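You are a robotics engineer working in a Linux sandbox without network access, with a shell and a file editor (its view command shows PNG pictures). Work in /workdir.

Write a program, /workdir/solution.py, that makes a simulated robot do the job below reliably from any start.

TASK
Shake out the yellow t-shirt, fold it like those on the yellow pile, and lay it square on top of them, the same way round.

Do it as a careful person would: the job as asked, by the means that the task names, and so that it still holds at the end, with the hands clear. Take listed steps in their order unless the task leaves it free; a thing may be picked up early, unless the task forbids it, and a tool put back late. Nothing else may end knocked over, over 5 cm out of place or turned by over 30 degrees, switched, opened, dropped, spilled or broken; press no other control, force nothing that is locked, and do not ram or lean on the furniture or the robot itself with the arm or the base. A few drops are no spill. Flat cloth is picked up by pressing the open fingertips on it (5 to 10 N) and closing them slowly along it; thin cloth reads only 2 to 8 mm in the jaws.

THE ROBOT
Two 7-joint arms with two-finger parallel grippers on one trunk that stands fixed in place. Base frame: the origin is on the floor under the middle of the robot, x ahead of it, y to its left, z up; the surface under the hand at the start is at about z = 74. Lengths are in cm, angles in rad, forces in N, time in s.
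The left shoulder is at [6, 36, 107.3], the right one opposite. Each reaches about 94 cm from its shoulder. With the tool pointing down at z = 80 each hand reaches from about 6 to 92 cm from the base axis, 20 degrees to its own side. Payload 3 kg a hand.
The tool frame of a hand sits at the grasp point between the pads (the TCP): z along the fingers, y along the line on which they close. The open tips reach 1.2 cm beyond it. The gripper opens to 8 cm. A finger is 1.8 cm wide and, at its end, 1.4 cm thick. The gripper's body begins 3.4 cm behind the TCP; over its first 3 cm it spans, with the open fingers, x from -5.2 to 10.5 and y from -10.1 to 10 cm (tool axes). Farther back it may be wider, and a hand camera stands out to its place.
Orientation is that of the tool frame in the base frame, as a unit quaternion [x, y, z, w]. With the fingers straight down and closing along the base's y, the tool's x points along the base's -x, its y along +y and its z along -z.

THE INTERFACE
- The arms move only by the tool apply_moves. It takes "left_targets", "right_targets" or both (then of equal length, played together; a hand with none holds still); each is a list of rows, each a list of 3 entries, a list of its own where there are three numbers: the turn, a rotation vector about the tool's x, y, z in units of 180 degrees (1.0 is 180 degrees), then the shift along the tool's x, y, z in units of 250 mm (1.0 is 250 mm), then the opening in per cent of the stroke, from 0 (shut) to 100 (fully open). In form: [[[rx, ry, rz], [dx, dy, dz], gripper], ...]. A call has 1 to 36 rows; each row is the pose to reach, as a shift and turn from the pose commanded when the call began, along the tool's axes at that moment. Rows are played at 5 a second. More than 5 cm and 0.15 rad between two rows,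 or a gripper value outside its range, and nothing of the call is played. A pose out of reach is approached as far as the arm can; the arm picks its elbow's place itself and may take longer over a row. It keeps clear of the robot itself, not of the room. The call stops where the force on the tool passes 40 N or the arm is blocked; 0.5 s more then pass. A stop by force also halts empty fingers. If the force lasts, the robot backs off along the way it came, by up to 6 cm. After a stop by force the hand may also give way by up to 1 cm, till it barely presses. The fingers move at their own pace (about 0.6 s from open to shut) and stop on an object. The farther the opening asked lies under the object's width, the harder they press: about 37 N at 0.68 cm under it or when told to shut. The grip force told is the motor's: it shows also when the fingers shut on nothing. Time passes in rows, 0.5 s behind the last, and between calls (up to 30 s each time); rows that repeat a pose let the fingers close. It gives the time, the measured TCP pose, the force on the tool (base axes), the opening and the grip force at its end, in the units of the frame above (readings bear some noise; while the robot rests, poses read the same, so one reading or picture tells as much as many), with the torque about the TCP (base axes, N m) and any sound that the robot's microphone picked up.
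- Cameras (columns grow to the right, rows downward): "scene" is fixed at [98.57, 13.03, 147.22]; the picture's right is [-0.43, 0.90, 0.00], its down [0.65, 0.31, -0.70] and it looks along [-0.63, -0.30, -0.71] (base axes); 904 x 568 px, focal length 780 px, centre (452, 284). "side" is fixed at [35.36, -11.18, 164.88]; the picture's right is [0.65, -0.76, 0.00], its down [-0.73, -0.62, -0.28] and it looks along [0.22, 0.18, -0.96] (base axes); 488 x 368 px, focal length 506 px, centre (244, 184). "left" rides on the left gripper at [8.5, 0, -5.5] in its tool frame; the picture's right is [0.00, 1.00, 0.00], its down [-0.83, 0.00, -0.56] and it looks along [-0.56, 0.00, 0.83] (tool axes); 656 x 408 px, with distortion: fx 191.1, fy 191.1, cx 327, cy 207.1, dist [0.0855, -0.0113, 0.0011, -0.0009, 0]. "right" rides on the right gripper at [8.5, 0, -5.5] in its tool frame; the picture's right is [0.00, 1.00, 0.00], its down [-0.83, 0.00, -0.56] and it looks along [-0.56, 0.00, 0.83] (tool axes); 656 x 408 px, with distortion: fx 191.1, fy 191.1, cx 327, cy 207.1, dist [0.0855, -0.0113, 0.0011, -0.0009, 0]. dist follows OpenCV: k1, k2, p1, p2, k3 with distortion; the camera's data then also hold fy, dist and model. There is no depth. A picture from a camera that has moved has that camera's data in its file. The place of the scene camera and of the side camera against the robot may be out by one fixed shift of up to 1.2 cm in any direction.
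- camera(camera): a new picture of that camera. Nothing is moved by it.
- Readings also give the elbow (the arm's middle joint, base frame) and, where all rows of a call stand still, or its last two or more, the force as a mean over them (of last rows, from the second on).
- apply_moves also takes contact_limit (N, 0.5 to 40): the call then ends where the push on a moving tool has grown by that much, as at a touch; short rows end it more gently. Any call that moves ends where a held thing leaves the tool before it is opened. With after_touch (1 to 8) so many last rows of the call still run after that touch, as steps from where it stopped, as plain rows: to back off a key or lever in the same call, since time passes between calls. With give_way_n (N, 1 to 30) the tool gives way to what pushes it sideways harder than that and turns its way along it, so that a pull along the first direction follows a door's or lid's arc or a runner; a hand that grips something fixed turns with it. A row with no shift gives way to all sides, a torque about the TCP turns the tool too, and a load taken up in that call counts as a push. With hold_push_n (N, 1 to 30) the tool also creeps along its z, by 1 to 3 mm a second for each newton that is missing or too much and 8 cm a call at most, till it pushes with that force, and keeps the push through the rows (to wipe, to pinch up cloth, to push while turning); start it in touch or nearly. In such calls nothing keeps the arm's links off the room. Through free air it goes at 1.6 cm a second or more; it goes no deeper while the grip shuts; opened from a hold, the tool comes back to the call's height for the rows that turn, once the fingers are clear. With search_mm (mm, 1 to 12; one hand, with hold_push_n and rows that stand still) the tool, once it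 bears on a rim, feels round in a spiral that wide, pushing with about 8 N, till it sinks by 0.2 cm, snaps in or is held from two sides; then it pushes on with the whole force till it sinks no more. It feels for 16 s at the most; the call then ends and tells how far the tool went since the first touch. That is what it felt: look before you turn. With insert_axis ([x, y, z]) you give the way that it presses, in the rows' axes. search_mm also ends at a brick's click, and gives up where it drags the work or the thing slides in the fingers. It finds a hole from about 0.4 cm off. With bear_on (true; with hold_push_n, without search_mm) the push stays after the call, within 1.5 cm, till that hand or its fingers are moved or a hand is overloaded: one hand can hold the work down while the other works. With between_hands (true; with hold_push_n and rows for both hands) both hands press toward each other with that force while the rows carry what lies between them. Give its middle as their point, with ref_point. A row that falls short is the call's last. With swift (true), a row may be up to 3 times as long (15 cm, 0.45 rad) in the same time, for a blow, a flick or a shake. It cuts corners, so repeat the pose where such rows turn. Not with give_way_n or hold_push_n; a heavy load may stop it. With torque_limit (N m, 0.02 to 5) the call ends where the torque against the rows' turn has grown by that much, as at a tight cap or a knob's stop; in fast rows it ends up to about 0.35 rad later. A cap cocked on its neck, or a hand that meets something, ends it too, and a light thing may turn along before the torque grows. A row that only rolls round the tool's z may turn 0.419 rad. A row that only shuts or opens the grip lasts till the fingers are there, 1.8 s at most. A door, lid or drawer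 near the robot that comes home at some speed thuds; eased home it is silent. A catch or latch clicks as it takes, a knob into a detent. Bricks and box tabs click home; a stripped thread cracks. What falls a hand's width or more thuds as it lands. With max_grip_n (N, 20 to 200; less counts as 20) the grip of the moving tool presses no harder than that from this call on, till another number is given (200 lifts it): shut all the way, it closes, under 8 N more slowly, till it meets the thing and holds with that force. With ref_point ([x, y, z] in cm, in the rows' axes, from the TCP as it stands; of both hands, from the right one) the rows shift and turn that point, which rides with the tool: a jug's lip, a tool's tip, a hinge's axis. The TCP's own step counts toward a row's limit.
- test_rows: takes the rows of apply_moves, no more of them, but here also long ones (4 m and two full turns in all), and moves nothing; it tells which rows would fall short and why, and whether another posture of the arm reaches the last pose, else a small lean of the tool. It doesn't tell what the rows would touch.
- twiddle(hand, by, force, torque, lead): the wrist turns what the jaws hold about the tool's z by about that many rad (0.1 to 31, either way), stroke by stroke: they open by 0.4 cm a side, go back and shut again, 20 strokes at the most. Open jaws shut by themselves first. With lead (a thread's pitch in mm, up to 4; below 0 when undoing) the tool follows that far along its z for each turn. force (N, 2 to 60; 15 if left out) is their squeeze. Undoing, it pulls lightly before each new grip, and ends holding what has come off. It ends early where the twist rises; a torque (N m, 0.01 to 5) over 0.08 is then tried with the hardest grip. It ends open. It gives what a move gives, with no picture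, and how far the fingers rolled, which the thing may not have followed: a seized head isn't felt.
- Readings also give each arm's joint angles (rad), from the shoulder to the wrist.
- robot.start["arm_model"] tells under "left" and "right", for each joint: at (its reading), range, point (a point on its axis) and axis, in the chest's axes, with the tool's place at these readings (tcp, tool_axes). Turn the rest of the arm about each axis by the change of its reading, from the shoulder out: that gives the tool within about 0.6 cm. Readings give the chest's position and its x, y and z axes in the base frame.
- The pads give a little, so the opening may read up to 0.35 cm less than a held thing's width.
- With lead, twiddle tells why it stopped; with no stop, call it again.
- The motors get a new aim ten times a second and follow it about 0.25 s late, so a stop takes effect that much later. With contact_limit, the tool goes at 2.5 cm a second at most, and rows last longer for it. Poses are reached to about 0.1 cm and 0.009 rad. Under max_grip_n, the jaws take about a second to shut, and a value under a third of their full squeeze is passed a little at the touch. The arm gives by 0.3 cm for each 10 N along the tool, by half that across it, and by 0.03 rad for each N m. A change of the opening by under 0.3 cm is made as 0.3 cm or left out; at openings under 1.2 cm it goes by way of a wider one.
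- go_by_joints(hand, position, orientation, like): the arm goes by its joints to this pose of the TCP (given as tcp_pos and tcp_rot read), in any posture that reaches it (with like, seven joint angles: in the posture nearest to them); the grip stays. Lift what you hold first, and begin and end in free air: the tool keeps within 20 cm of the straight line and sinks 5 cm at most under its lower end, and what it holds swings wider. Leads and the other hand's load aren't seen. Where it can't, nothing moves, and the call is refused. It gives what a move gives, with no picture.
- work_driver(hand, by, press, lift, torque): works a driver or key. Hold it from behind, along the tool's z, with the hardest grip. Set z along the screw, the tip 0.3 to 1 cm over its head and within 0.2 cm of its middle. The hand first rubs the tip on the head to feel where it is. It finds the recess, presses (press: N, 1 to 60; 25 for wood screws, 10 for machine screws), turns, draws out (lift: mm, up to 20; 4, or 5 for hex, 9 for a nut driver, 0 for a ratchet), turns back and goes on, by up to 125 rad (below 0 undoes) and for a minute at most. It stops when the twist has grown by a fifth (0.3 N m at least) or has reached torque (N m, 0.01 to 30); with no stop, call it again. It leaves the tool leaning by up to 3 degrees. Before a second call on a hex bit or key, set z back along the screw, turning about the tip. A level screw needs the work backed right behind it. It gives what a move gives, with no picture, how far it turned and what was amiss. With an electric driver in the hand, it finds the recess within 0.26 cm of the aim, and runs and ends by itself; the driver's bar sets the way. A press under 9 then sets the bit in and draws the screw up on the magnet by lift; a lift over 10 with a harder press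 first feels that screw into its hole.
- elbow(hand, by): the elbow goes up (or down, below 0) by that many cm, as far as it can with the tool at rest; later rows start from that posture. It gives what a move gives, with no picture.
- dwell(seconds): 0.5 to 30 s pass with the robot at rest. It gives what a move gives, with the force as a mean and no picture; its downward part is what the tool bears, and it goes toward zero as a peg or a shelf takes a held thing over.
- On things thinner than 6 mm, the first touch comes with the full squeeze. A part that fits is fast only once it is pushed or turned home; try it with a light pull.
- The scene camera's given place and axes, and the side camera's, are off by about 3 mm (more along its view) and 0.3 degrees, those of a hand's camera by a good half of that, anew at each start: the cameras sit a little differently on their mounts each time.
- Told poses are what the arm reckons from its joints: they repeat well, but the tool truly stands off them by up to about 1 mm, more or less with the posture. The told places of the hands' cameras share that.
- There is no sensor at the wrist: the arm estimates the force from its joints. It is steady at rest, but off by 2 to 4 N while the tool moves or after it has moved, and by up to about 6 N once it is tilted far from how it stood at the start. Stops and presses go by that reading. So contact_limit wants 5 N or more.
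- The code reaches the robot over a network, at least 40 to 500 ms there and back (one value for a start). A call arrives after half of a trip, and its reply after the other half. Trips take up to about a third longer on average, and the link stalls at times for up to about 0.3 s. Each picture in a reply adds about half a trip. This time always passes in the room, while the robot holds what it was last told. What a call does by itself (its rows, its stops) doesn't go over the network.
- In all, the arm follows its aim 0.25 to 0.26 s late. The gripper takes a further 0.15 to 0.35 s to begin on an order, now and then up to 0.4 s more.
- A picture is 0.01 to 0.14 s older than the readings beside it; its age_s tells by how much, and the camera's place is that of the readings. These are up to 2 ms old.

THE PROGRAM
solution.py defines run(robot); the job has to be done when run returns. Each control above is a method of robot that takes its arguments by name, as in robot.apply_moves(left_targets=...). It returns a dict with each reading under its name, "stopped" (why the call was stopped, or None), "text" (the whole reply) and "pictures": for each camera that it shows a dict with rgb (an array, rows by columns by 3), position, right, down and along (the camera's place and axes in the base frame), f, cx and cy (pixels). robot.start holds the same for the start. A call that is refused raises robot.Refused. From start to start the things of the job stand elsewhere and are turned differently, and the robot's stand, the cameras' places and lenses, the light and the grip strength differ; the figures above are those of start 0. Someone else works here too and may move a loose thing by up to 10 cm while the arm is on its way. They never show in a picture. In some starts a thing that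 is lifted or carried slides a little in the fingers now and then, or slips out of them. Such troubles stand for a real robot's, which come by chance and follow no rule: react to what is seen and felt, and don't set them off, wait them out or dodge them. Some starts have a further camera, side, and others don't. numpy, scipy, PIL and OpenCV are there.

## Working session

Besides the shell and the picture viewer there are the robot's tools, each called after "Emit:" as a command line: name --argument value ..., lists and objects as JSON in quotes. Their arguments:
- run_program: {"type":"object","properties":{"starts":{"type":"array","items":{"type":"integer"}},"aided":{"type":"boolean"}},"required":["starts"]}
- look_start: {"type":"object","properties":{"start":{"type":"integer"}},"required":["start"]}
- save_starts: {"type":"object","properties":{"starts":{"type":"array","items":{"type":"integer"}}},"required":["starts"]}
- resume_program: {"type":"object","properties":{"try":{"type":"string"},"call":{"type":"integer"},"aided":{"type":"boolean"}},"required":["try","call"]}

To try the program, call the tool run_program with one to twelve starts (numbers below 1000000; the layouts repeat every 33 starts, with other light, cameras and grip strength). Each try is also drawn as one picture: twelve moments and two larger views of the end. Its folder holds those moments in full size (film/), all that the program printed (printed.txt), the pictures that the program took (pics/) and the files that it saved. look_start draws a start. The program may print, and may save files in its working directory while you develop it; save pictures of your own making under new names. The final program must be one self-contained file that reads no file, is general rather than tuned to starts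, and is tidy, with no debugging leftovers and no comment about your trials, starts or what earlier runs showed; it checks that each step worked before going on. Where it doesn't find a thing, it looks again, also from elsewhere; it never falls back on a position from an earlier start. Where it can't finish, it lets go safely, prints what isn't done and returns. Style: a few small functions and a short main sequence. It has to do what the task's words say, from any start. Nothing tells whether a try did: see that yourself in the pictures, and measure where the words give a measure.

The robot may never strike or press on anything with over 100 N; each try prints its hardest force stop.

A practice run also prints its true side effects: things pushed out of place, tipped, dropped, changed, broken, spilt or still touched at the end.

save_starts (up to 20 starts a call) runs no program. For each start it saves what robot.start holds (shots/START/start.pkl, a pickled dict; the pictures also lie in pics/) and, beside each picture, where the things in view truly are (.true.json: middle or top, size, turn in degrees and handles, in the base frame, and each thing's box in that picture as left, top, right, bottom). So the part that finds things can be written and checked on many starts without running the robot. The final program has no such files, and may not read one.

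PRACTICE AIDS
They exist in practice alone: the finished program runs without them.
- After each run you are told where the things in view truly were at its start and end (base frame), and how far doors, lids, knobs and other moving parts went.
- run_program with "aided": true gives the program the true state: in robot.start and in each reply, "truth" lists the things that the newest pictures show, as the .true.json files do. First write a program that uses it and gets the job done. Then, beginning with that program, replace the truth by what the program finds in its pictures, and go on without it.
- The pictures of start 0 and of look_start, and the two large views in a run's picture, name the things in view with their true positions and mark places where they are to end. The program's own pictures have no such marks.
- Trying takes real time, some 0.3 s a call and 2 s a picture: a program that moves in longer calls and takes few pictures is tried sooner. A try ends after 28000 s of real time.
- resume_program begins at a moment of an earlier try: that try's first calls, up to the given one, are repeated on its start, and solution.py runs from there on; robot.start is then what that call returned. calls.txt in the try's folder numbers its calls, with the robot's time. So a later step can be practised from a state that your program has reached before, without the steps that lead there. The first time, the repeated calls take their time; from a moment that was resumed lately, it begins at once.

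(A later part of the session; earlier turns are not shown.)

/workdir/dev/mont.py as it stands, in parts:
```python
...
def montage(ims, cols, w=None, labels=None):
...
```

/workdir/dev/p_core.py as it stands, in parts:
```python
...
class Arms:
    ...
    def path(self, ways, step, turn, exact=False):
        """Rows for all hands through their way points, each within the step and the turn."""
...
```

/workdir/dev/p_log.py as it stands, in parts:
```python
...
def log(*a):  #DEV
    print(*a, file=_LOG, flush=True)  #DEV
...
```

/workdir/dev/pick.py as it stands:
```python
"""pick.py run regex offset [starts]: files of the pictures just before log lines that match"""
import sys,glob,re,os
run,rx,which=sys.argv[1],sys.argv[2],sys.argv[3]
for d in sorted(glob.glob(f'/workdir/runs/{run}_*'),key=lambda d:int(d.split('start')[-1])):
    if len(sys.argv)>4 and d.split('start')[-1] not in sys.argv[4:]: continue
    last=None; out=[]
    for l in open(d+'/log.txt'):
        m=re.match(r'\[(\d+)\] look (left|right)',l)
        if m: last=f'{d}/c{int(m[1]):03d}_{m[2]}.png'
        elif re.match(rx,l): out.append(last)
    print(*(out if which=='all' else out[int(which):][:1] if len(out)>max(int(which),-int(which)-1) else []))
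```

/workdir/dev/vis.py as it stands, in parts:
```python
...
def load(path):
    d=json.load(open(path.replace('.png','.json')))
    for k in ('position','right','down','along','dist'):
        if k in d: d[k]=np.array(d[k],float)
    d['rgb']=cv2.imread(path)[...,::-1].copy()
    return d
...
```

View /workdir/runs/031_start58/film.png

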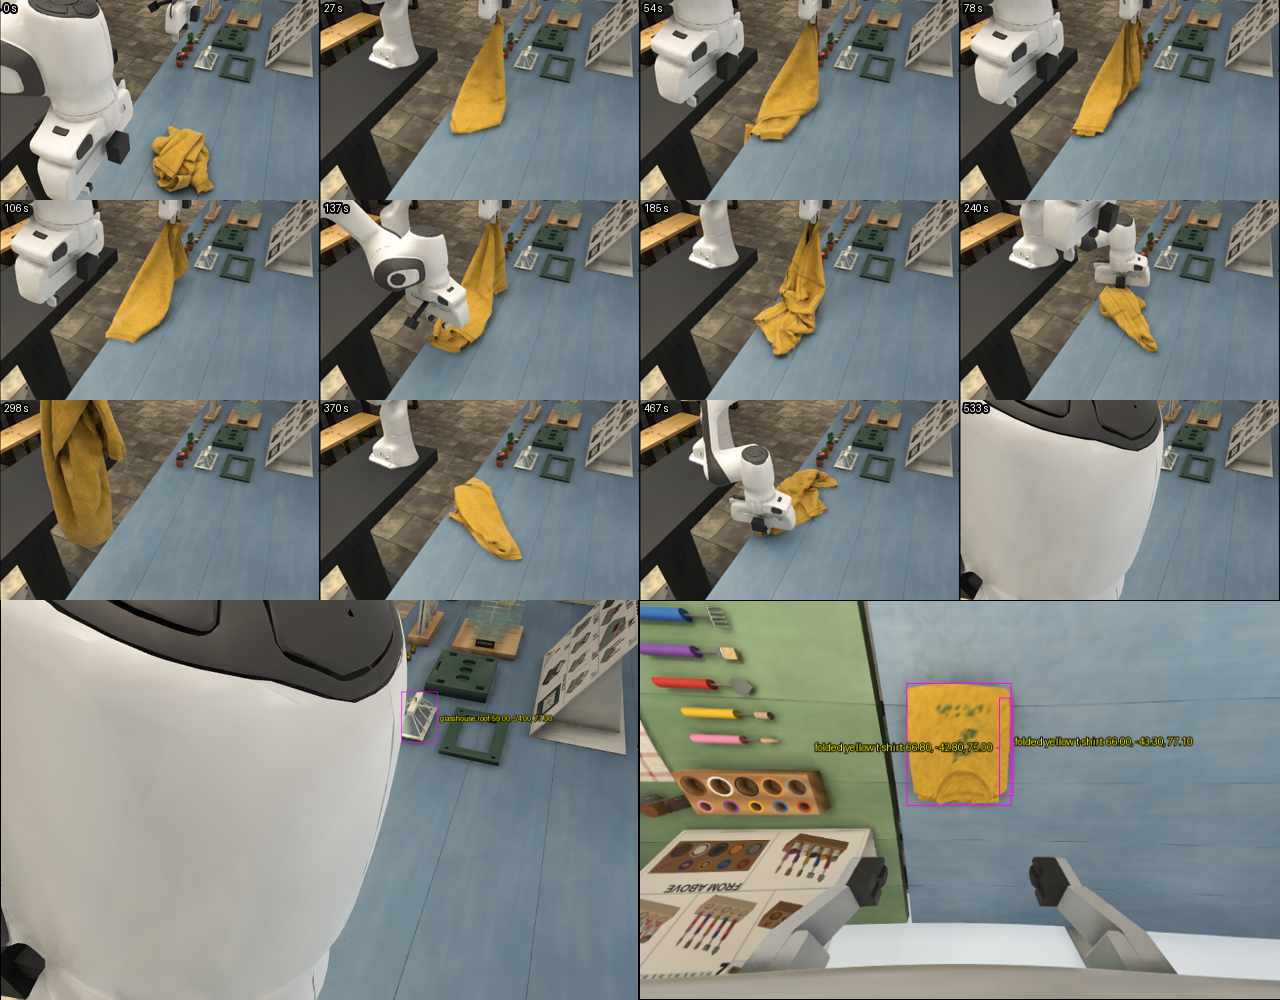

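```bash
cd /workdir && NOT=1 Z=79.5 BOX=16,16,0.1 python3 dev/tv.py /tmp/a.png 5 $(python3 dev/pick.py 031 '^stack' all); sed -n '/^\[19[0-9]\]/,$p' runs/031_start58/log.txt | cut -c1-260 | tail -32
```

```text
[193] t=480.0 w=2950 n=5 g30 swift r:[46.6, -18.3, 107.7] y0.00 L-0.20,0.00 F[0.0, 0.0, 2.0] o7.97 q[-0.0, 0.4, 0.1, 0.3] 
[194] look right own [[55.3, 30.8, 74.2], [53.6, 33.0, 97.2], [55.7, 24.0, 75.8], [46.5, 1.7, 74.1]] neck [48.3, 7.6, 74.8] open 0.23 top 101.7{} PILE[([66.0, -43.3], -89.0)]
tail [44.8, 3.2] [-0.2, -1.0] length 49.7
[195] t=482.2 w=2964 n=4 g29 l:[50.6, 32.8, 115.6] y0.00 L0.00,0.00 F[-0.8, 0.8, -0.2] o3.65 q[0.4, -0.3, -0.1, 0.2] 
[196] t=483.6 w=2965 n=4 g37 swift r:[42.2, -47.8, 111.8] y0.00 L0.00,0.00 F[-1.0, 0.1, 1.0] o7.97 q[-0.3, -0.1, -0.0, -0.3] 
[197] t=485.4 w=2967 n=5 g36 swift l:[44.7, 3.2, 84.0] y-1.73 L0.00,0.00 F[0.3, 1.8, -0.9] o4.23 q[0.8, -0.1, 0.1, -1.1] 
[198] t=487.4 w=2974 n=3 g37 l:[44.8, 3.4, 75.8] y-1.73 L0.00,0.00 F[0.3, 0.3, 1.0] o4.23 q[0.8, -0.1, 0.1, -1.1] 
[199] t=491.6 w=3001 n=11 g39 hold_push_n l:[44.8, 3.3, 75.6] y-1.73 L-0.00,-0.00 F[-1.0, 2.0, 7.5] o0.38 q[0.8, -0.1, 0.1, -1.1] 
[200] t=496.1 w=3028 n=19 g17 r:[42.2, -47.9, 111.8] y0.00 L0.00,0.00 F[-1.1, 0.4, 0.7] o7.97 q[-0.3, -0.0, -0.0, -0.3] l:[50.4, -14.4, 135.7] y0.00 L0.18,-0.21 F[-1.3, 0.3, -1.1] o0.35 q[0.9, -0.2, 0.1, 0.8] 
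[201] t=498.4 w=3041 n=8 g18 swift l:[50.5, -14.4, 135.6] y0.00 L0.18,-0.21 F[0.8, -1.9, -1.4] o0.35 q[0.9, -0.1, 0.0, 0.8] 
[202] t=502.9 w=3065 n=19 g12 l:[50.5, 32.6, 101.7] y0.00 L0.00,0.00 F[0.7, -0.2, 0.0] o0.35 q[0.6, -0.5, -0.2, 0.2] 
[203] t=504.5 w=3074 n=5 g30 swift r:[46.5, -18.3, 107.6] y0.00 L-0.20,0.00 F[-1.2, -0.2, 0.8] o7.97 q[-0.0, 0.4, 0.1, 0.3] 
[204] look right own [[39.0, 19.8, 70.0], [38.5, 32.9, 52.8], [57.4, 27.0, 74.2], [51.9, 33.3, 99.5]] neck [50.6, 33.7, 97.3] open 0.14 top 102.7{} PILE[([66.0, -43.3], -89.0)]
tail [42.5, 21.4] [-0.3, -1.0] length 37.5
[205] t=506.5 w=3096 n=4 g29 l:[50.5, 32.6, 115.7] y0.00 L0.00,0.00 F[0.5, 0.9, -1.5] o3.65 q[0.6, -0.5, -0.2, 0.2] 
[206] t=508.7 w=3106 n=4 g37 swift r:[42.4, -47.7, 111.8] y0.00 L0.00,0.00 F[0.4, 1.0, 0.6] o7.97 q[-0.3, -0.0, -0.0, -0.3] 
[207] t=510.5 w=3108 n=5 g50 swift l:[42.5, 21.5, 84.0] y-1.84 L0.00,0.00 F[0.4, 1.2, 1.8] o4.44 q[1.1, -0.7, 0.2, -1.6] 
[208] t=511.7 w=3109 n=3 g49 l:[42.5, 21.5, 75.6] y-1.84 L0.00,0.00 F[0.2, 0.7, 1.9] o4.44 q[0.8, -0.3, 0.7, -2.0] 
[209] t=514.3 w=3111 n=11 g49 hold_push_n l:[42.5, 21.5, 75.2] y-1.84 L-0.00,0.00 F[-0.1, 0.1, 4.3] o0.87 q[0.8, -0.2, 0.7, -2.0] STOP stopped in row 10 (left hand): the force on the tool passed its limit at 40 N (the reading
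[210] t=515.2 w=3111 n=1 g49 l:[42.5, 21.4, 75.2] y-1.84 L-0.00,-0.00 F[0.1, 0.1, 2.0] o0.0 q[0.8, -0.2, 0.7, -2.0] STOP stopped in row 1 (left hand): the force on the tool passed its limit at 40 N (the readings
[211] t=520.6 w=3115 n=20 g19 r:[42.3, -47.9, 111.9] y0.00 L0.00,0.00 F[-0.5, -0.6, 0.3] o7.97 q[-0.3, -0.0, -0.0, -0.3] l:[50.4, -14.5, 136.0] y0.00 L0.18,-0.21 F[-0.6, 1.4, -0.5] o0.0 q[1.1, -0.4, 0.2, 0.8] 
SETBACK the left hand holds nothing
[212] t=522.2 w=3118 n=2 g19 l:[50.5, -14.5, 139.0] y0.00 L0.24,-0.27 F[-0.1, -0.6, -0.4] o3.6 q[1.1, -0.4, 0.2, 0.8] r:[42.2, -47.9, 114.9] y0.00 L0.00,0.00 F[0.3, -0.2, -0.5] o3.57 q[-0.3, -0.0, -0.0, -0.3] 
[213] t=525.4 w=3120 n=8 g25 swift l:[42.1, 51.3, 112.0] y0.00 L0.00,0.00 F[-0.8, -0.1, -0.3] o3.6 q[0.7, -0.8, -0.6, 0.1] 
[214] t=526.5 w=3121 n=2 g47 swift r:[42.2, -47.9, 111.9] y0.00 L0.00,0.00 F[-1.2, -0.3, -0.1] o3.57 q[-0.3, -0.1, -0.0, -0.3] 
[215] t=528.3 w=3122 n=2 g47 l:[42.0, 51.3, 115.0] y0.00 L0.00,0.00 F[1.0, -0.1, 0.5] o3.6 q[0.7, -0.8, -0.6, 0.1] r:[42.2, -47.9, 114.9] y0.00 L0.00,0.00 F[-0.4, 1.0, 0.5] o3.57 q[-0.3, -0.1, -0.0, -0.3] 
[216] t=529.5 w=3123 n=2 g48 swift l:[42.0, 51.3, 112.0] y0.00 L0.00,0.00 F[0.8, 0.8, -0.3] o3.6 q[0.7, -0.8, -0.6, 0.1] 
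[217] t=530.7 w=3124 n=2 g47 swift r:[42.2, -47.9, 111.9] y0.00 L0.00,0.00 F[-0.3, 0.0, 1.1] o3.57 q[-0.2, -0.1, -0.0, -0.3] 
[218] t=532.3 w=3125 n=4 g51 swift r:[67.9, -43.3, 109.8] y0.00 L-0.20,0.00 F[-0.4, 1.0, 1.5] o8.0 q[-0.2, 0.1, -0.0, -0.1] 
[219] look right own [[40.1, 21.4, 0.7], [39.0, 22.6, 0.2], [15.4, 40.5, 2.6], [14.0, 37.9, 1.4]] neck [16.8, 36.1, 0.2] open 0.32 top 6.2{} PILE[([66.0, -43.3], -89.0), ([66.8, -42.8], -91.0)]
[220] look scene own [[40.1, 21.4, 0.7], [39.0, 22.6, 0.2], [15.4, 40.5, 2.6], [14.0, 37.9, 1.4]] neck [16.8, 36.1, 0.2] open 0.32 top 6.2{} PILE[([66.0, -43.3], -89.0), ([66.8, -42.8], -91.0)]
END the left hand holds nothing
```

View /tmp/a.png

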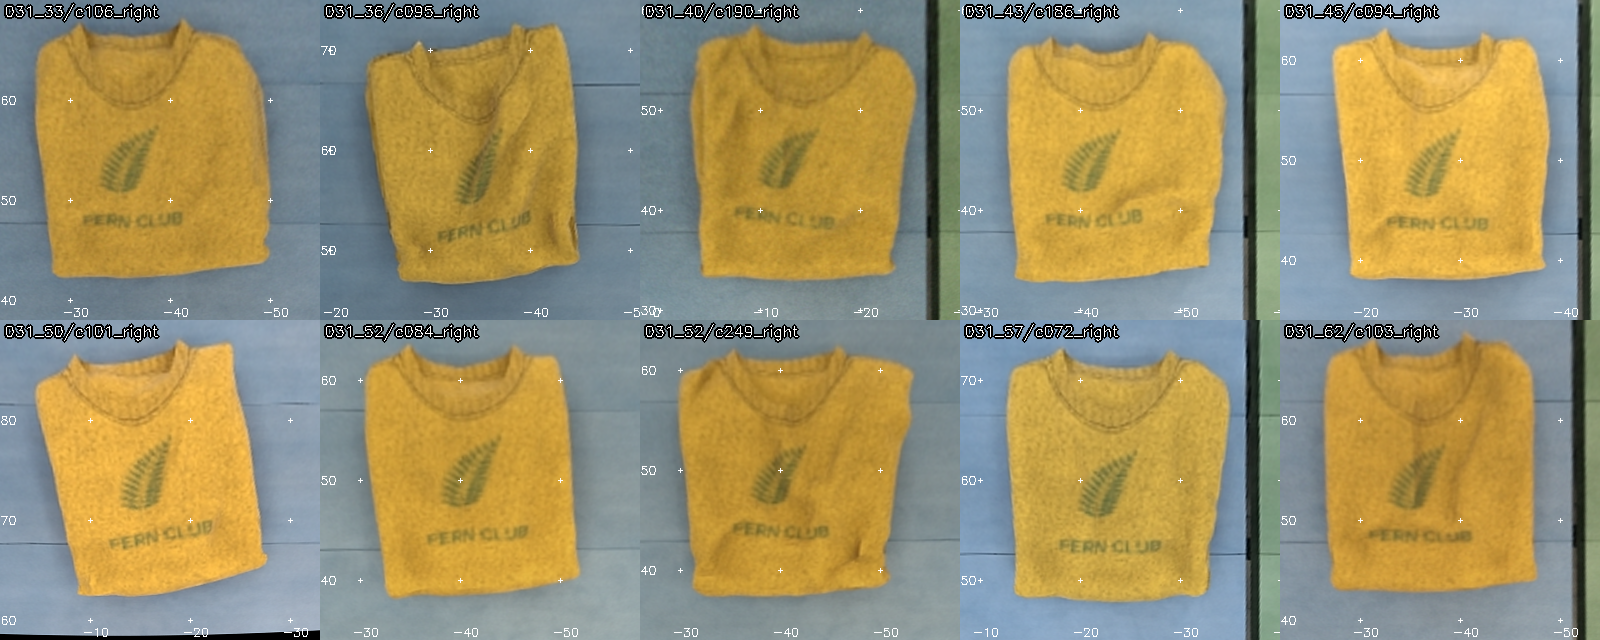

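```bash
cd /workdir && cat > dev/tails.py <<'E'
import sys,re,glob,ast,numpy as np
for d in sorted(glob.glob(f'/workdir/runs/{sys.argv[1]}_*')):
    print('==',d.split('/')[-1]); hand=None; own=None; op=None
    for l in open(d+'/log.txt'):
        m=re.search(r' l:(\[[^\]]*\]).*? o([\d.]+)',l)
        if m: hand=np.array(ast.literal_eval(m[1])); op=m[2]
        m=re.search(r'own (\[\[.*?\]\]) neck (\[.*?\])',l)
        if m: own=np.array(ast.literal_eval(m[1])+[ast.literal_eval(m[2])])
        m=re.match(r'tail (\[.*?\]) \[.*?\] length ([\d.]+)',l)
        if m and own is not None:
            t=np.r_[ast.literal_eval(m[1]),74.3]; N=['H1','H2','S1','S2','N']
            a=np.linalg.norm(own-hand,axis=1); b=np.linalg.norm(own-t,axis=1)
            f=lambda v:' '.join(f'{N[i]}:{v[i]:.0f}' for i in np.argsort(v)[:2])
            print(f'  {m[2]} o{op} held {f(a):14s} tail {f(b):14s} x{t[0]-hand[0]:+.0f}')
        elif re.match('SETBACK|line',l): print('  ',l[:40].strip())
        elif l.startswith('fit'): print('   fit',l.split()[3], l.split('}')[-1].strip())
E
python3 dev/tails.py 031
```

```text
== 031_start33
  48.9 o0.45 held S2:1 N:25      tail H2:3 S1:5      x-0
  57.1 o0.32 held H2:3 H1:29     tail S2:1 N:12      x-4
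   fit 136.9 [-15.8, 41.9]
   fit 87.8 55.0 49.0
   line [-9.7, 1.6] [-9.7, 43.5] True False
   fit 88.1 0.0 0.0
   line [-9.7, 0.5] [-9.7, 44.4] False Fals
   fit 89.0 14.0 10.0
   line [-9.7, 1.2] [-9.7, 46.4] True True
== 031_start36
  49.3 o0.52 held S2:2 N:26      tail H2:3 S1:4      x-2
  58.0 o0.34 held H2:1 H1:28     tail S2:2 N:10      x-0
   fit 135.9 [-16.6, 44.3]
   fit 85.0 63.0 74.0
   line [-9.7, 0.9] [-9.7, 45.5] True True
== 031_start37
  46.8 o0.48 held S2:1 N:24      tail H2:3 S1:6      x+0
  46.2 o0.42 held H2:3 H1:28     tail S2:2 N:11      x-8
  52.2 o0.44 held S2:2 N:25      tail S1:2 H2:5      x+5
  54.6 o0.4 held S1:2 N:25      tail H1:3 S2:13     x+2
   fit -141.9 [-15.4, 6.2]
  52.2 o0.4 held H1:2 H2:28     tail S1:4 N:6       x-0
  52.8 o0.44 held S1:3 N:22      tail H1:2 S2:3      x-8
  49.8 o0.57 held S2:2 H1:3      tail S1:2 H2:25     x-10
  50.1 o0.55 held S1:3 N:25      tail S2:3 H1:7      x-10
   SETBACK the shirt did not come open
  38.6 o0.57 held S1:9 N:22      tail S2:2 H1:3      x+1
  48.7 o0.34 held S2:3 N:25      tail S1:2 H2:8      x-6
  56.4 o0.42 held S1:2 N:24      tail H1:3 S2:11     x+5
   fit -140.2 [-24.0, 10.4]
  56.6 o0.32 held H1:2 H2:29     tail S1:3 N:13      x-10
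   fit 140.1 [-18.6, 40.3]
   fit -179.7 0.0 0.0
   SETBACK the shirt does not lie open
== 031_start40
  48.7 o0.53 held S2:1 N:25      tail H2:2 S1:4      x-1
  56.1 o0.3 held H2:2 H1:29     tail N:5 S2:8       x+2
   fit 53.3 [15.0, 45.1]
  53.8 o0.73 held N:7 S2:13      tail H2:2 H1:13     x-4
   fit 33.0 [21.6, 40.9]
  54.6 o0.36 held H2:1 H1:28     tail S2:1 N:11      x+0
   fit 141.3 [-18.6, 38.6]
   fit 129.7 25.0 31.0
   SETBACK the shirt does not lie open
  52.8 o0.33 held H2:2 H1:28     tail S2:3 N:17      x-9
  52.5 o0.69 held S2:2 N:23      tail S1:2 H2:6      x+4
  54.7 o0.49 held S1:1 N:26      tail H1:2 S2:10     x-1
   fit -141.6 [-23.6, 11.3]
  55.3 o0.43 held H1:2 H2:31     tail S1:1 N:11      x-8
   fit 144.2 [-18.8, 40.3]
   fit 91.1 0.0 0.0
   line [-9.7, 2.0] [-9.7, 46.7] False Fals
   fit 91.6 62.0 67.0
   line [-9.7, 0.7] [-9.7, 46.8] True True
== 031_start43
  50.0 o0.49 held S2:2 N:25      tail H2:2 S1:7      x+0
  57.3 o0.21 held H2:3 H1:28     tail S2:3 N:6       x+0
   fit 134.7 [-16.1, 42.6]
   fit 81.7 56.0 53.0
   SETBACK the shirt does not lie open
  47.2 o0.49 held H2:3 H1:25     tail N:4 S1:11      x+4
  49.6 o0.42 held N:8 S2:12      tail H2:2 H1:7      x-7
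  54.9 o0.3 held H2:1 H1:28     tail N:4 S2:12      x-2
   fit 56.0 [7.9, 44.9]
  51.9 o0.49 held N:3 S2:12      tail H2:2 H1:13     x-2
  53.3 o0.44 held H2:1 H1:28     tail N:5 S2:13      x-12
   fit -91.8 [3.8, -3.6]
  51.0 o0.51 held N:2 S2:14      tail H2:2 H1:13     x-4
  55.8 o0.3 held H2:2 H1:28     tail S2:5 N:13      x-7
   fit 134.3 [-18.1, 42.6]
   fit 84.6 79.0 66.0
   line [-9.7, 1.3] [-9.7, 46.1] True True
== 031_start45
  48.3 o0.53 held S2:1 N:25      tail H2:2 S1:8      x-0
  58.5 o0.24 held H2:3 H1:28     tail S2:1 N:12      x-0
   fit 136.9 [-17.1, 43.0]
   fit 81.5 56.0 60.0
   line [-9.7, 1.3] [-9.7, 44.7] True False
   fit 86.3 0.0 0.0
   line [-9.7, 1.4] [-9.7, 46.2] False True
   fit 90.5 0.0 0.0
   line [-9.7, 0.4] [-9.7, 47.0] True True
== 031_start48
  49.3 o0.49 held S2:2 N:24      tail H2:2 S1:9      x+0
  57.4 o0.27 held H2:1 H1:28     tail S2:2 N:12      x+0
   fit 138.5 [-17.7, 41.7]
   fit 89.2 59.0 48.0
   SETBACK the shirt does not lie open
  49.0 o0.72 held H2:1 H1:28     tail S2:6 N:8       x+6
  49.9 o0.34 held S2:6 N:11      tail H2:2 H1:12     x-5
  57.9 o0.23 held H2:3 H1:28     tail S2:2 N:13      x+0
   fit 135.9 [-16.8, 41.9]
   fit -179.5 46.0 41.0
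   SETBACK the shirt does not lie open
  47.3 o0.65 held H2:2 H1:24     tail N:3 S2:5       x+2
  51.5 o0.3 held N:2 S2:25      tail H1:8 H2:10     x+0
  53.5 o0.3 held H1:8 H2:17     tail N:6 S1:8       x-3
   fit -179.9 [-23.7, 42.2]
  49.2 o0.42 held N:4 S1:14      tail H1:5 H2:13     x-3
  52.4 o0.3 held H1:12 H2:16    tail N:4 S1:4       x-4
  48.6 o0.57 held S1:1 N:5       tail H1:7 H2:10     x-6
  55.2 o0.27 held H1:7 H2:26     tail N:3 S1:4       x+1
   fit 176.1 [-23.6, 44.5]
  50.8 o0.65 held N:2 S1:3       tail H1:3 H2:8      x-6
   SETBACK the shirt did not come open
== 031_start50
  48.7 o0.49 held S2:1 N:24      tail H2:3 S1:8      x-2
  58.2 o0.27 held H2:2 H1:28     tail S2:2 N:9       x-2
   fit 134.7 [-15.9, 42.8]
   fit 87.6 88.0 125.0
   line [-9.7, 1.5] [-9.7, 46.2] True True
== 031_start52
  48.7 o0.5 held S2:2 N:24      tail H2:3 S1:9      x-1
  57.8 o0.24 held H2:2 H1:29     tail S2:3 N:11      x-0
   fit 137.3 [-16.3, 43.2]
   fit 90.3 77.0 80.0
   line [-9.7, 1.8] [-9.7, 46.5] True True
   SETBACK the shirt does not lie square on
  41.6 o0.92 held H1:5 H2:23     tail S1:2 N:13      x+4
  53.0 o0.32 held S1:2 N:26      tail H1:2 S2:10     x+2
   fit -136.7 [-18.2, 8.6]
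  53.9 o0.34 held H1:2 H2:28     tail S1:5 N:5       x-7
   fit 134.8 [-19.5, 39.7]
   fit 88.0 0.0 0.0
   line [-9.7, 2.7] [-9.7, 45.4] False Fals
   fit 89.9 15.0 23.0
   line [-9.7, 1.2] [-9.7, 46.4] True True
   SETBACK the shirt does not lie square on
== 031_start57
  49.7 o0.46 held S2:4 N:26      tail H2:2 S1:3      x+2
  56.8 o0.28 held H2:2 H1:31     tail S2:6 N:18      x-10
   fit 133.7 [-17.4, 44.6]
   fit 83.5 61.0 109.0
   line [-9.7, 1.2] [-9.7, 46.6] True True
== 031_start58
  48.8 o0.52 held S2:2 N:25      tail H2:2 S1:4      x-2
  51.5 o0.26 held H2:2 H1:29     tail N:5 S2:15      x-5
  51.1 o0.38 held N:5 S2:21      tail H2:3 H1:6      x-6
  52.7 o0.35 held H2:5 H1:24     tail N:2 S2:9       x-7
  54.1 o0.26 held N:1 S2:26      tail H2:2 H1:7      x-4
   fit -87.9 [4.3, -0.2]
  54.5 o0.2 held H1:15 H2:20    tail N:1 S1:9       x+3
   SETBACK the shirt is not in view
  32.1 o0.49 held S2:10 S1:13    tail H2:6 H1:8      x+5
  50.3 o0.23 held H2:18 H1:18    tail S1:4 N:5       x+0
  46.0 o0.49 held S1:1 N:9       tail H1:6 H2:12     x-4
  54.5 o0.32 held H1:8 H2:24     tail S1:7 N:9       x-6
   SETBACK the shirt is not in view
  48.2 o0.41 held S2:5 N:16      tail H2:1 S1:3      x+0
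  52.2 o0.38 held S1:2 H2:2      tail S2:2 N:22      x-6
  50.7 o0.46 held S2:2 N:22      tail H2:3 S1:3      x-5
  49.7 o0.35 held H2:5 S1:28     tail S2:2 N:6       x-6
  37.5 o0.35 held S2:3 N:5       tail H1:6 S1:16     x-8
   SETBACK the left hand holds nothing
== 031_start62
  49.4 o0.69 held S2:1 N:25      tail H2:2 S1:11     x-3
  55.6 o0.26 held H2:2 H1:28     tail S2:2 N:9       x+3
   fit 137.9 [-17.5, 40.7]
   fit 90.1 71.0 66.0
   line [-9.7, 1.9] [-9.7, 42.6] True False
   fit 91.1 0.0 0.0
   line [-9.7, 1.3] [-9.7, 46.2] False True
   fit 90.3 34.0 31.0
   line [-9.7, 0.5] [-9.7, 46.7] True True
```

```bash
cd /workdir && python3 - <<'E' > /tmp/fl.txt
import glob,re
for run in ('031',):
  for d in sorted(glob.glob(f'runs/{run}_*')):
    last=None; prev=None
    for l in open(d+'/log.txt'):
        m=re.match(r'\[(\d+)\] look (left|right)',l)
        if m: last=f'{d}/c{int(m[1]):03d}_{m[2]}.png'
        if l.startswith('fit'):
            diag=l.strip().endswith(']')
            if not diag and prev: print(last)
            prev=diag
E
wc -l /tmp/fl.txt; BOX=30,34,0.25 python3 dev/tv.py /tmp/a.png 6 $(cat /tmp/fl.txt)
```

```text
15 /tmp/fl.txt
```

View /tmp/a.png

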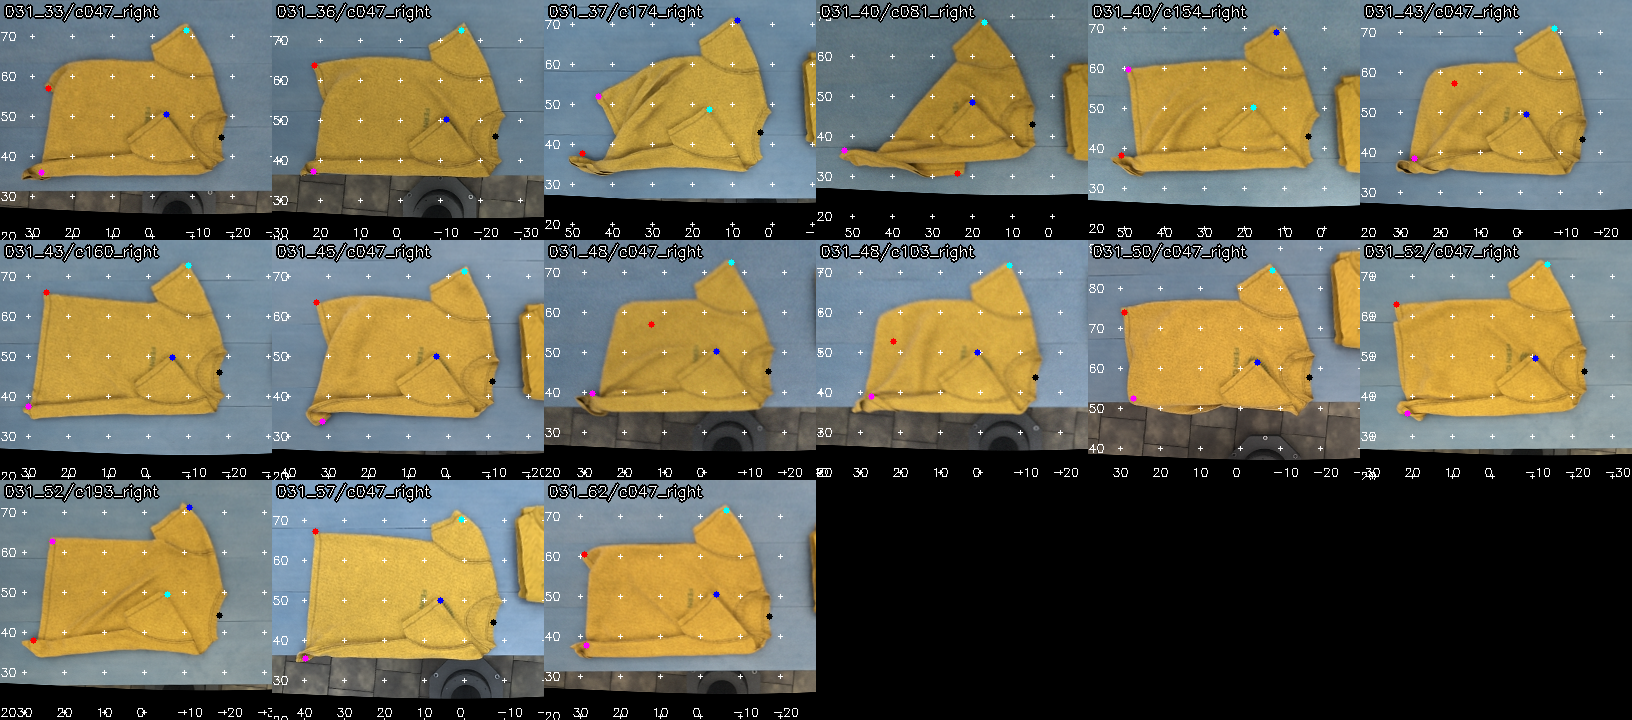

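```bash
cd /workdir && F="$(python3 dev/pick.py 031 '^tail' all 58 | cut -d' ' -f2-6) $(python3 dev/pick.py 031 '^tail' all 48 | cut -d' ' -f2,3,6-9) $(python3 dev/pick.py 031 '^tail' all 43 | cut -d' ' -f2,3,5,7) $(python3 dev/pick.py 031 '^tail' all 37 | cut -d' ' -f2,3,5,7,8) $(python3 dev/pick.py 031 '^tail' all 40 | cut -d' ' -f2)"; BOX=20,32,0.25 python3 dev/tv.py /tmp/a.png 6 $F
```

```text
(no output)
```

View /tmp/a.png

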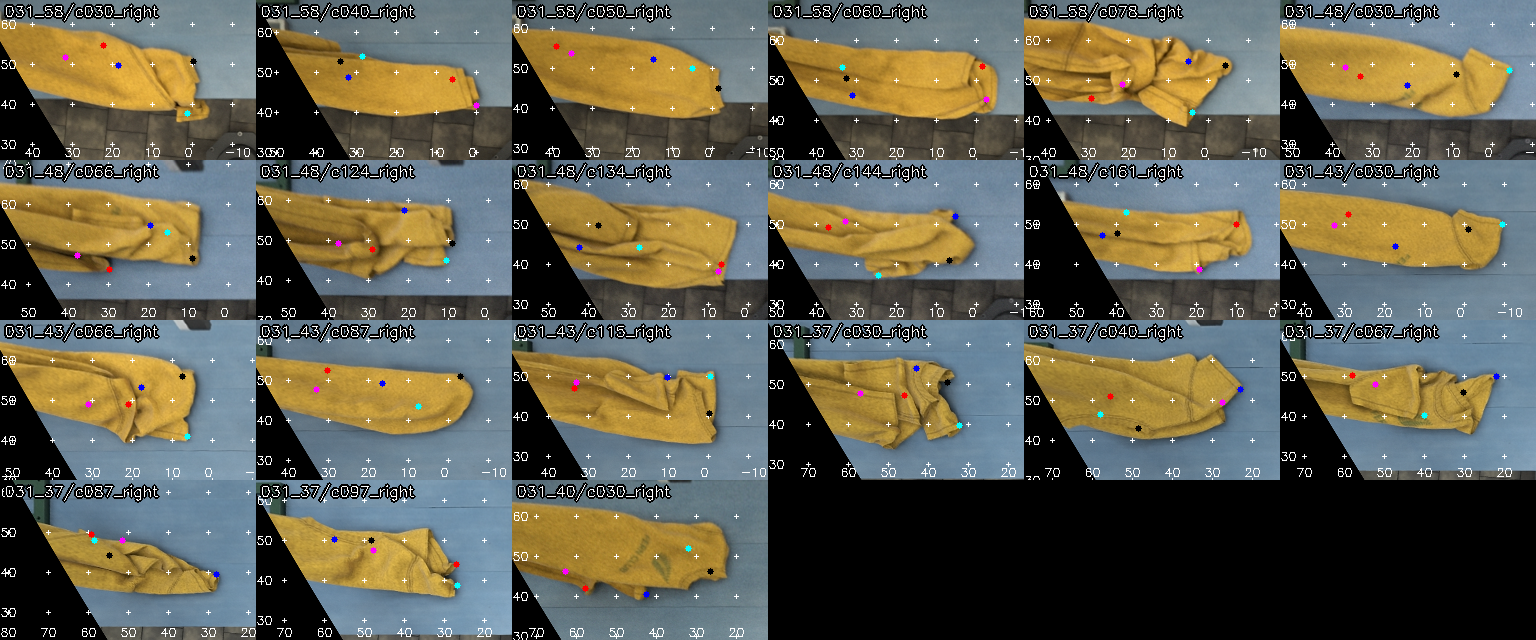

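```bash
cd /workdir && python3 - <<'E' > /tmp/fl.txt
import glob,re
for run in ('031','025'):
  for d in sorted(glob.glob(f'runs/{run}_*')):
    last=None; prev=None
    for l in open(d+'/log.txt'):
        m=re.match(r'\[(\d+)\] look (left|right)',l)
        if m: last=f'{d}/c{int(m[1]):03d}_{m[2]}.png'
        if l.startswith('fit') and l.strip().endswith(']'):
            a=float(l.split()[3])
            if not 125<a<150: print(last)
        if 'not in view' in l and l.startswith('SETB') and run=='031': print(last)
E
wc -l /tmp/fl.txt; BOX=26,34,0.3 python3 dev/tv.py /tmp/a.png 7 $(head -28 /tmp/fl.txt)
```

```text
30 /tmp/fl.txt
```

View /tmp/a.png

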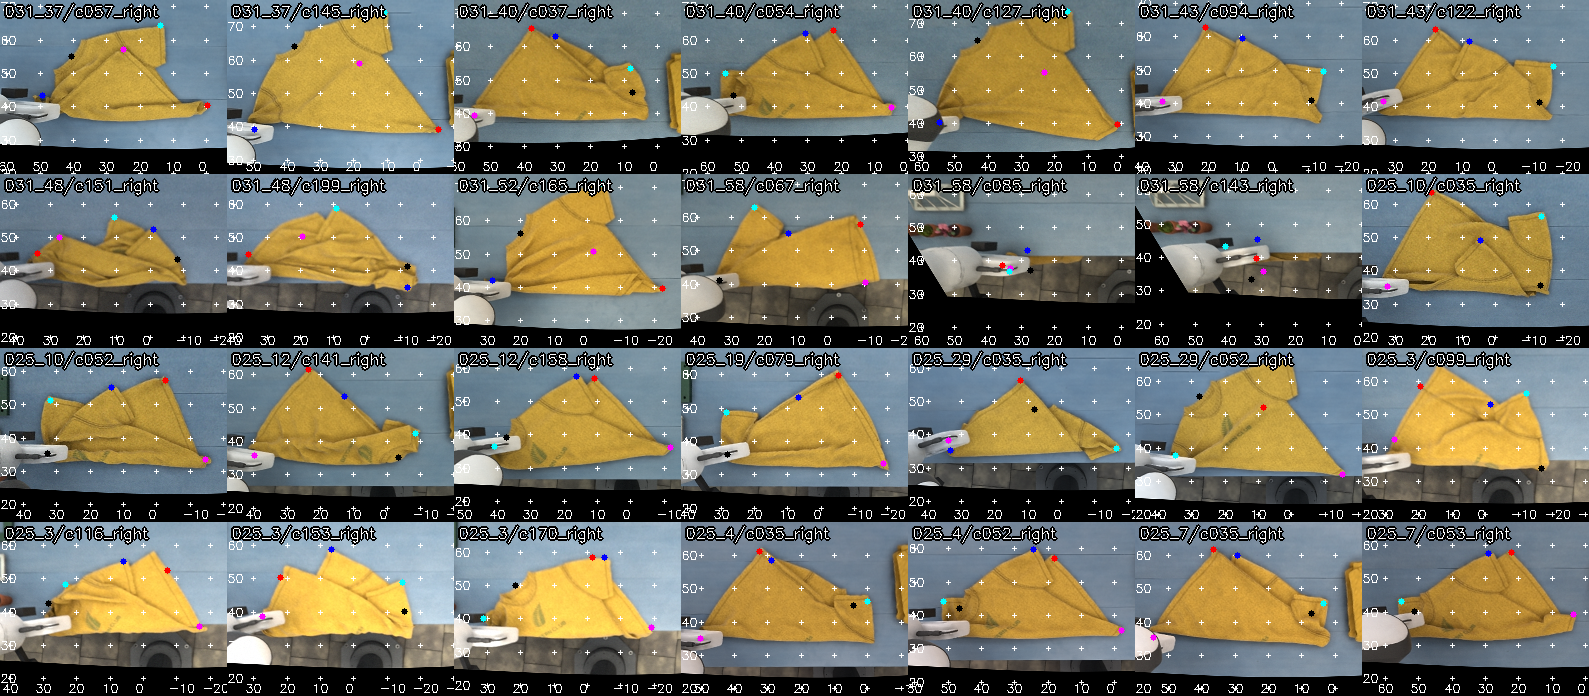

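```bash
cd /workdir && for d in runs/031_*; do grep -B1 '^stack' $d/log.txt | grep -o 'open.*top [0-9.]*' | tr '\n' ' '; echo $d; done; grep -h -A1 'contact_limit' runs/031_start50/log.txt | cut -c1-330 | head -24; cat runs/031_start50/calls.txt | sed -n 62,70p | cut -c1-300
```

```text
open 0.3 top 81.5 runs/031_start33
open 0.25 top 82.2 runs/031_start36
runs/031_start37
open 0.28 top 82.3 runs/031_start40
open 0.27 top 81.8 runs/031_start43
open 0.26 top 82.6 runs/031_start45
runs/031_start48
open 0.26 top 82.3 runs/031_start50
open 0.26 top 82.5 open 0.28 top 82.4 runs/031_start52
open 0.27 top 81.9 runs/031_start57
runs/031_start58
open 0.27 top 83.2 runs/031_start62
[64] t=134.4 w=939 n=5 g67 contact_limit r:[76.0, -41.3, 76.2] y-1.54 L-0.01,0.35 F[-0.7, -0.3, 0.7] o7.98 q[-0.2, 0.1, 0.4, 1.1] 
[65] t=135.3 w=940 n=2 g67 r:[76.1, -42.8, 75.6] y-1.54 L-0.01,0.35 F[0.6, 1.2, 0.3] o7.98 q[-0.2, 0.1, 0.4, 1.1] 
[66] t=138.0 w=943 n=5 g65 contact_limit r:[76.1, -38.6, 76.1] y-1.54 L-0.01,0.35 F[0.4, 1.5, 0.2] o7.98 q[-0.2, 0.1, 0.4, 1.2] STOP stopped in row 4 (right hand): the force on the tool changed by as much as was asked; the 
[67] t=139.0 w=945 n=2 g66 r:[76.2, -40.1, 76.0] y-1.54 L-0.01,0.35 F[0.7, 0.6, -0.7] o7.98 q[-0.2, 0.1, 0.4, 1.2] 
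[68] t=141.1 w=946 n=5 g64 contact_limit r:[76.1, -37.4, 76.3] y-1.54 L-0.02,0.35 F[1.8, 0.6, 1.2] o7.98 q[-0.2, 0.1, 0.4, 1.2] MISS 3.1 STOP stopped in row 3 (right hand): the force on the tool changed by as much as was asked; the 
[69] t=142.2 w=947 n=2 g66 r:[76.2, -39.0, 76.0] y-1.54 L-0.02,0.35 F[0.0, 0.7, 1.5] o7.98 q[-0.2, 0.1, 0.4, 1.2] 
[70] t=144.3 w=949 n=6 g63 contact_limit r:[76.2, -36.3, 76.2] y-1.54 L-0.02,0.35 F[0.7, 1.0, 1.1] o7.98 q[-0.1, 0.1, 0.4, 1.2] MISS 5.4 STOP stopped in row 3 (right hand): the force on the tool changed by as much as was asked; the 
[71] t=145.3 w=950 n=2 g66 r:[76.3, -37.8, 75.9] y-1.54 L-0.02,0.35 F[1.9, 1.3, 2.6] o7.98 q[-0.2, 0.1, 0.4, 1.2] 
[72] t=147.5 w=952 n=8 g61 contact_limit r:[76.3, -34.6, 76.2] y-1.54 L-0.02,0.35 F[0.8, 2.1, 0.4] o7.98 q[-0.1, 0.1, 0.4, 1.2] MISS 7.1 STOP stopped in row 3 (right hand): the force on the tool changed by as much as was asked; the 
[73] t=148.5 w=954 n=2 g65 r:[76.3, -36.2, 75.9] y-1.54 L-0.02,0.35 F[0.2, 0.1, 0.6] o7.98 q[-0.1, 0.1, 0.4, 1.2] 
[74] t=150.7 w=956 n=9 g60 contact_limit r:[76.4, -33.0, 76.1] y-1.54 L-0.02,0.35 F[0.0, 1.3, 0.5] o7.98 q[-0.1, 0.1, 0.4, 1.2] MISS 9.0 STOP stopped in row 3 (right hand): the force on the tool changed by as much as was asked; the 
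[75] t=151.7 w=957 n=2 g64 r:[76.4, -34.6, 75.9] y-1.54 L-0.02,0.35 F[0.0, 0.7, -0.6] o7.98 q[-0.1, 0.1, 0.4, 1.2] 
--
[81] t=161.4 w=969 n=5 g62 contact_limit r:[77.1, -29.1, 76.6] y-1.45 L-0.04,0.35 F[0.8, 1.5, 0.7] o7.98 q[-0.0, 0.1, 0.4, 1.2] STOP stopped in row 5 (right hand): the force on the tool changed by as much as was asked; the 
[82] t=162.4 w=970 n=2 g63 r:[77.3, -30.8, 76.1] y-1.45 L-0.04,0.35 F[0.4, 0.7, 1.2] o7.98 q[-0.1, 0.1, 0.4, 1.2] 
[83] t=164.6 w=972 n=5 g61 contact_limit r:[77.2, -27.7, 76.4] y-1.45 L-0.04,0.35 F[0.2, 1.4, 1.9] o7.98 q[-0.0, 0.1, 0.4, 1.2] MISS 2.7 STOP stopped in row 3 (right hand): the force on the tool changed by as much as was asked; the 
[84] t=165.6 w=973 n=2 g63 r:[77.5, -29.2, 75.9] y-1.45 L-0.04,0.35 F[0.6, 0.8, 0.8] o7.98 q[-0.0, 0.1, 0.4, 1.2] 
--
[110] t=223.8 w=1383 n=5 g44 contact_limit r:[72.9, -8.7, 75.9] y1.76 L0.07,-0.34 F[-0.4, 2.2, 2.6] o8.02 q[0.3, 0.3, -0.7, -0.9] 
[111] t=224.8 w=1385 n=2 g45 r:[72.7, -7.2, 75.5] y1.76 L0.07,-0.34 F[1.0, 0.6, 3.4] o8.02 q[0.3, 0.3, -0.7, -0.9] 
[112] t=227.6 w=1412 n=5 g46 contact_limit r:[73.0, -12.2, 75.9] y1.76 L0.07,-0.34 F[1.1, 0.9, 1.9] o8.02 q[0.2, 0.3, -0.7, -0.9] 
[113] t=228.7 w=1416 n=2 g47 r:[72.8, -10.7, 75.5] y1.76 L0.07,-0.34 F[-1.2, -0.7, 4.8] o7.98 q[0.2, 0.3, -0.7, -0.9] 
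[114] t=231.4 w=1442 n=5 g48 contact_limit r:[73.2, -15.5, 75.9] y1.76 L0.07,-0.34 F[0.5, 2.3, 2.0] o8.02 q[0.1, 0.3, -0.7, -1.0] 
[115] t=232.4 w=1445 n=2 g50 r:[72.9, -14.1, 75.5] y1.76 L0.07,-0.34 F[3.0, -0.3, 5.0] o7.98 q[0.2, 0.3, -0.7, -0.9] 
62 129.0 s apply_moves
63 131.6 s apply_moves
64 134.4 s apply_moves
65 135.3 s apply_moves
66 138.0 s apply_moves
67 139.0 s apply_moves
68 141.1 s apply_moves
69 142.2 s apply_moves
70 144.3 s apply_moves
```

```bash
cd /workdir && python3 - <<'E'
import sys,glob,re,cv2,json,numpy as np
sys.path.insert(0,'dev'); from vis import *; from mont import montage
ims=[];lab=[]
for n in (33,36,40,43,45,50,52,57,62):
    d=f'runs/031_start{n}'
    f=sorted(glob.glob(d+'/c*_scene.png'))[0]
    j=json.load(open(f[:-4]+'.json')); im=cv2.imread(f)
    c=np.array(j['truth']['centre']) if j.get('truth') else None
    r=c-np.array(j['position']); z=r@j['along']; u=j['f']*(r@j['right'])/z+j['cx']; v=j['f']*(r@j['down'])/z+j['cy']
    h=int(19*j['f']/z); im=cv2.copyMakeBorder(im,300,300,300,300,0)
    ims.append(cv2.resize(im[int(v)+300-h:int(v)+300+h,int(u)+300-h:int(u)+300+h],(320,320),interpolation=cv2.INTER_CUBIC)); lab.append(n)
cv2.imwrite('/tmp/a.png',montage(ims,5,labels=lab))
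E
```

```text
(no output)
```

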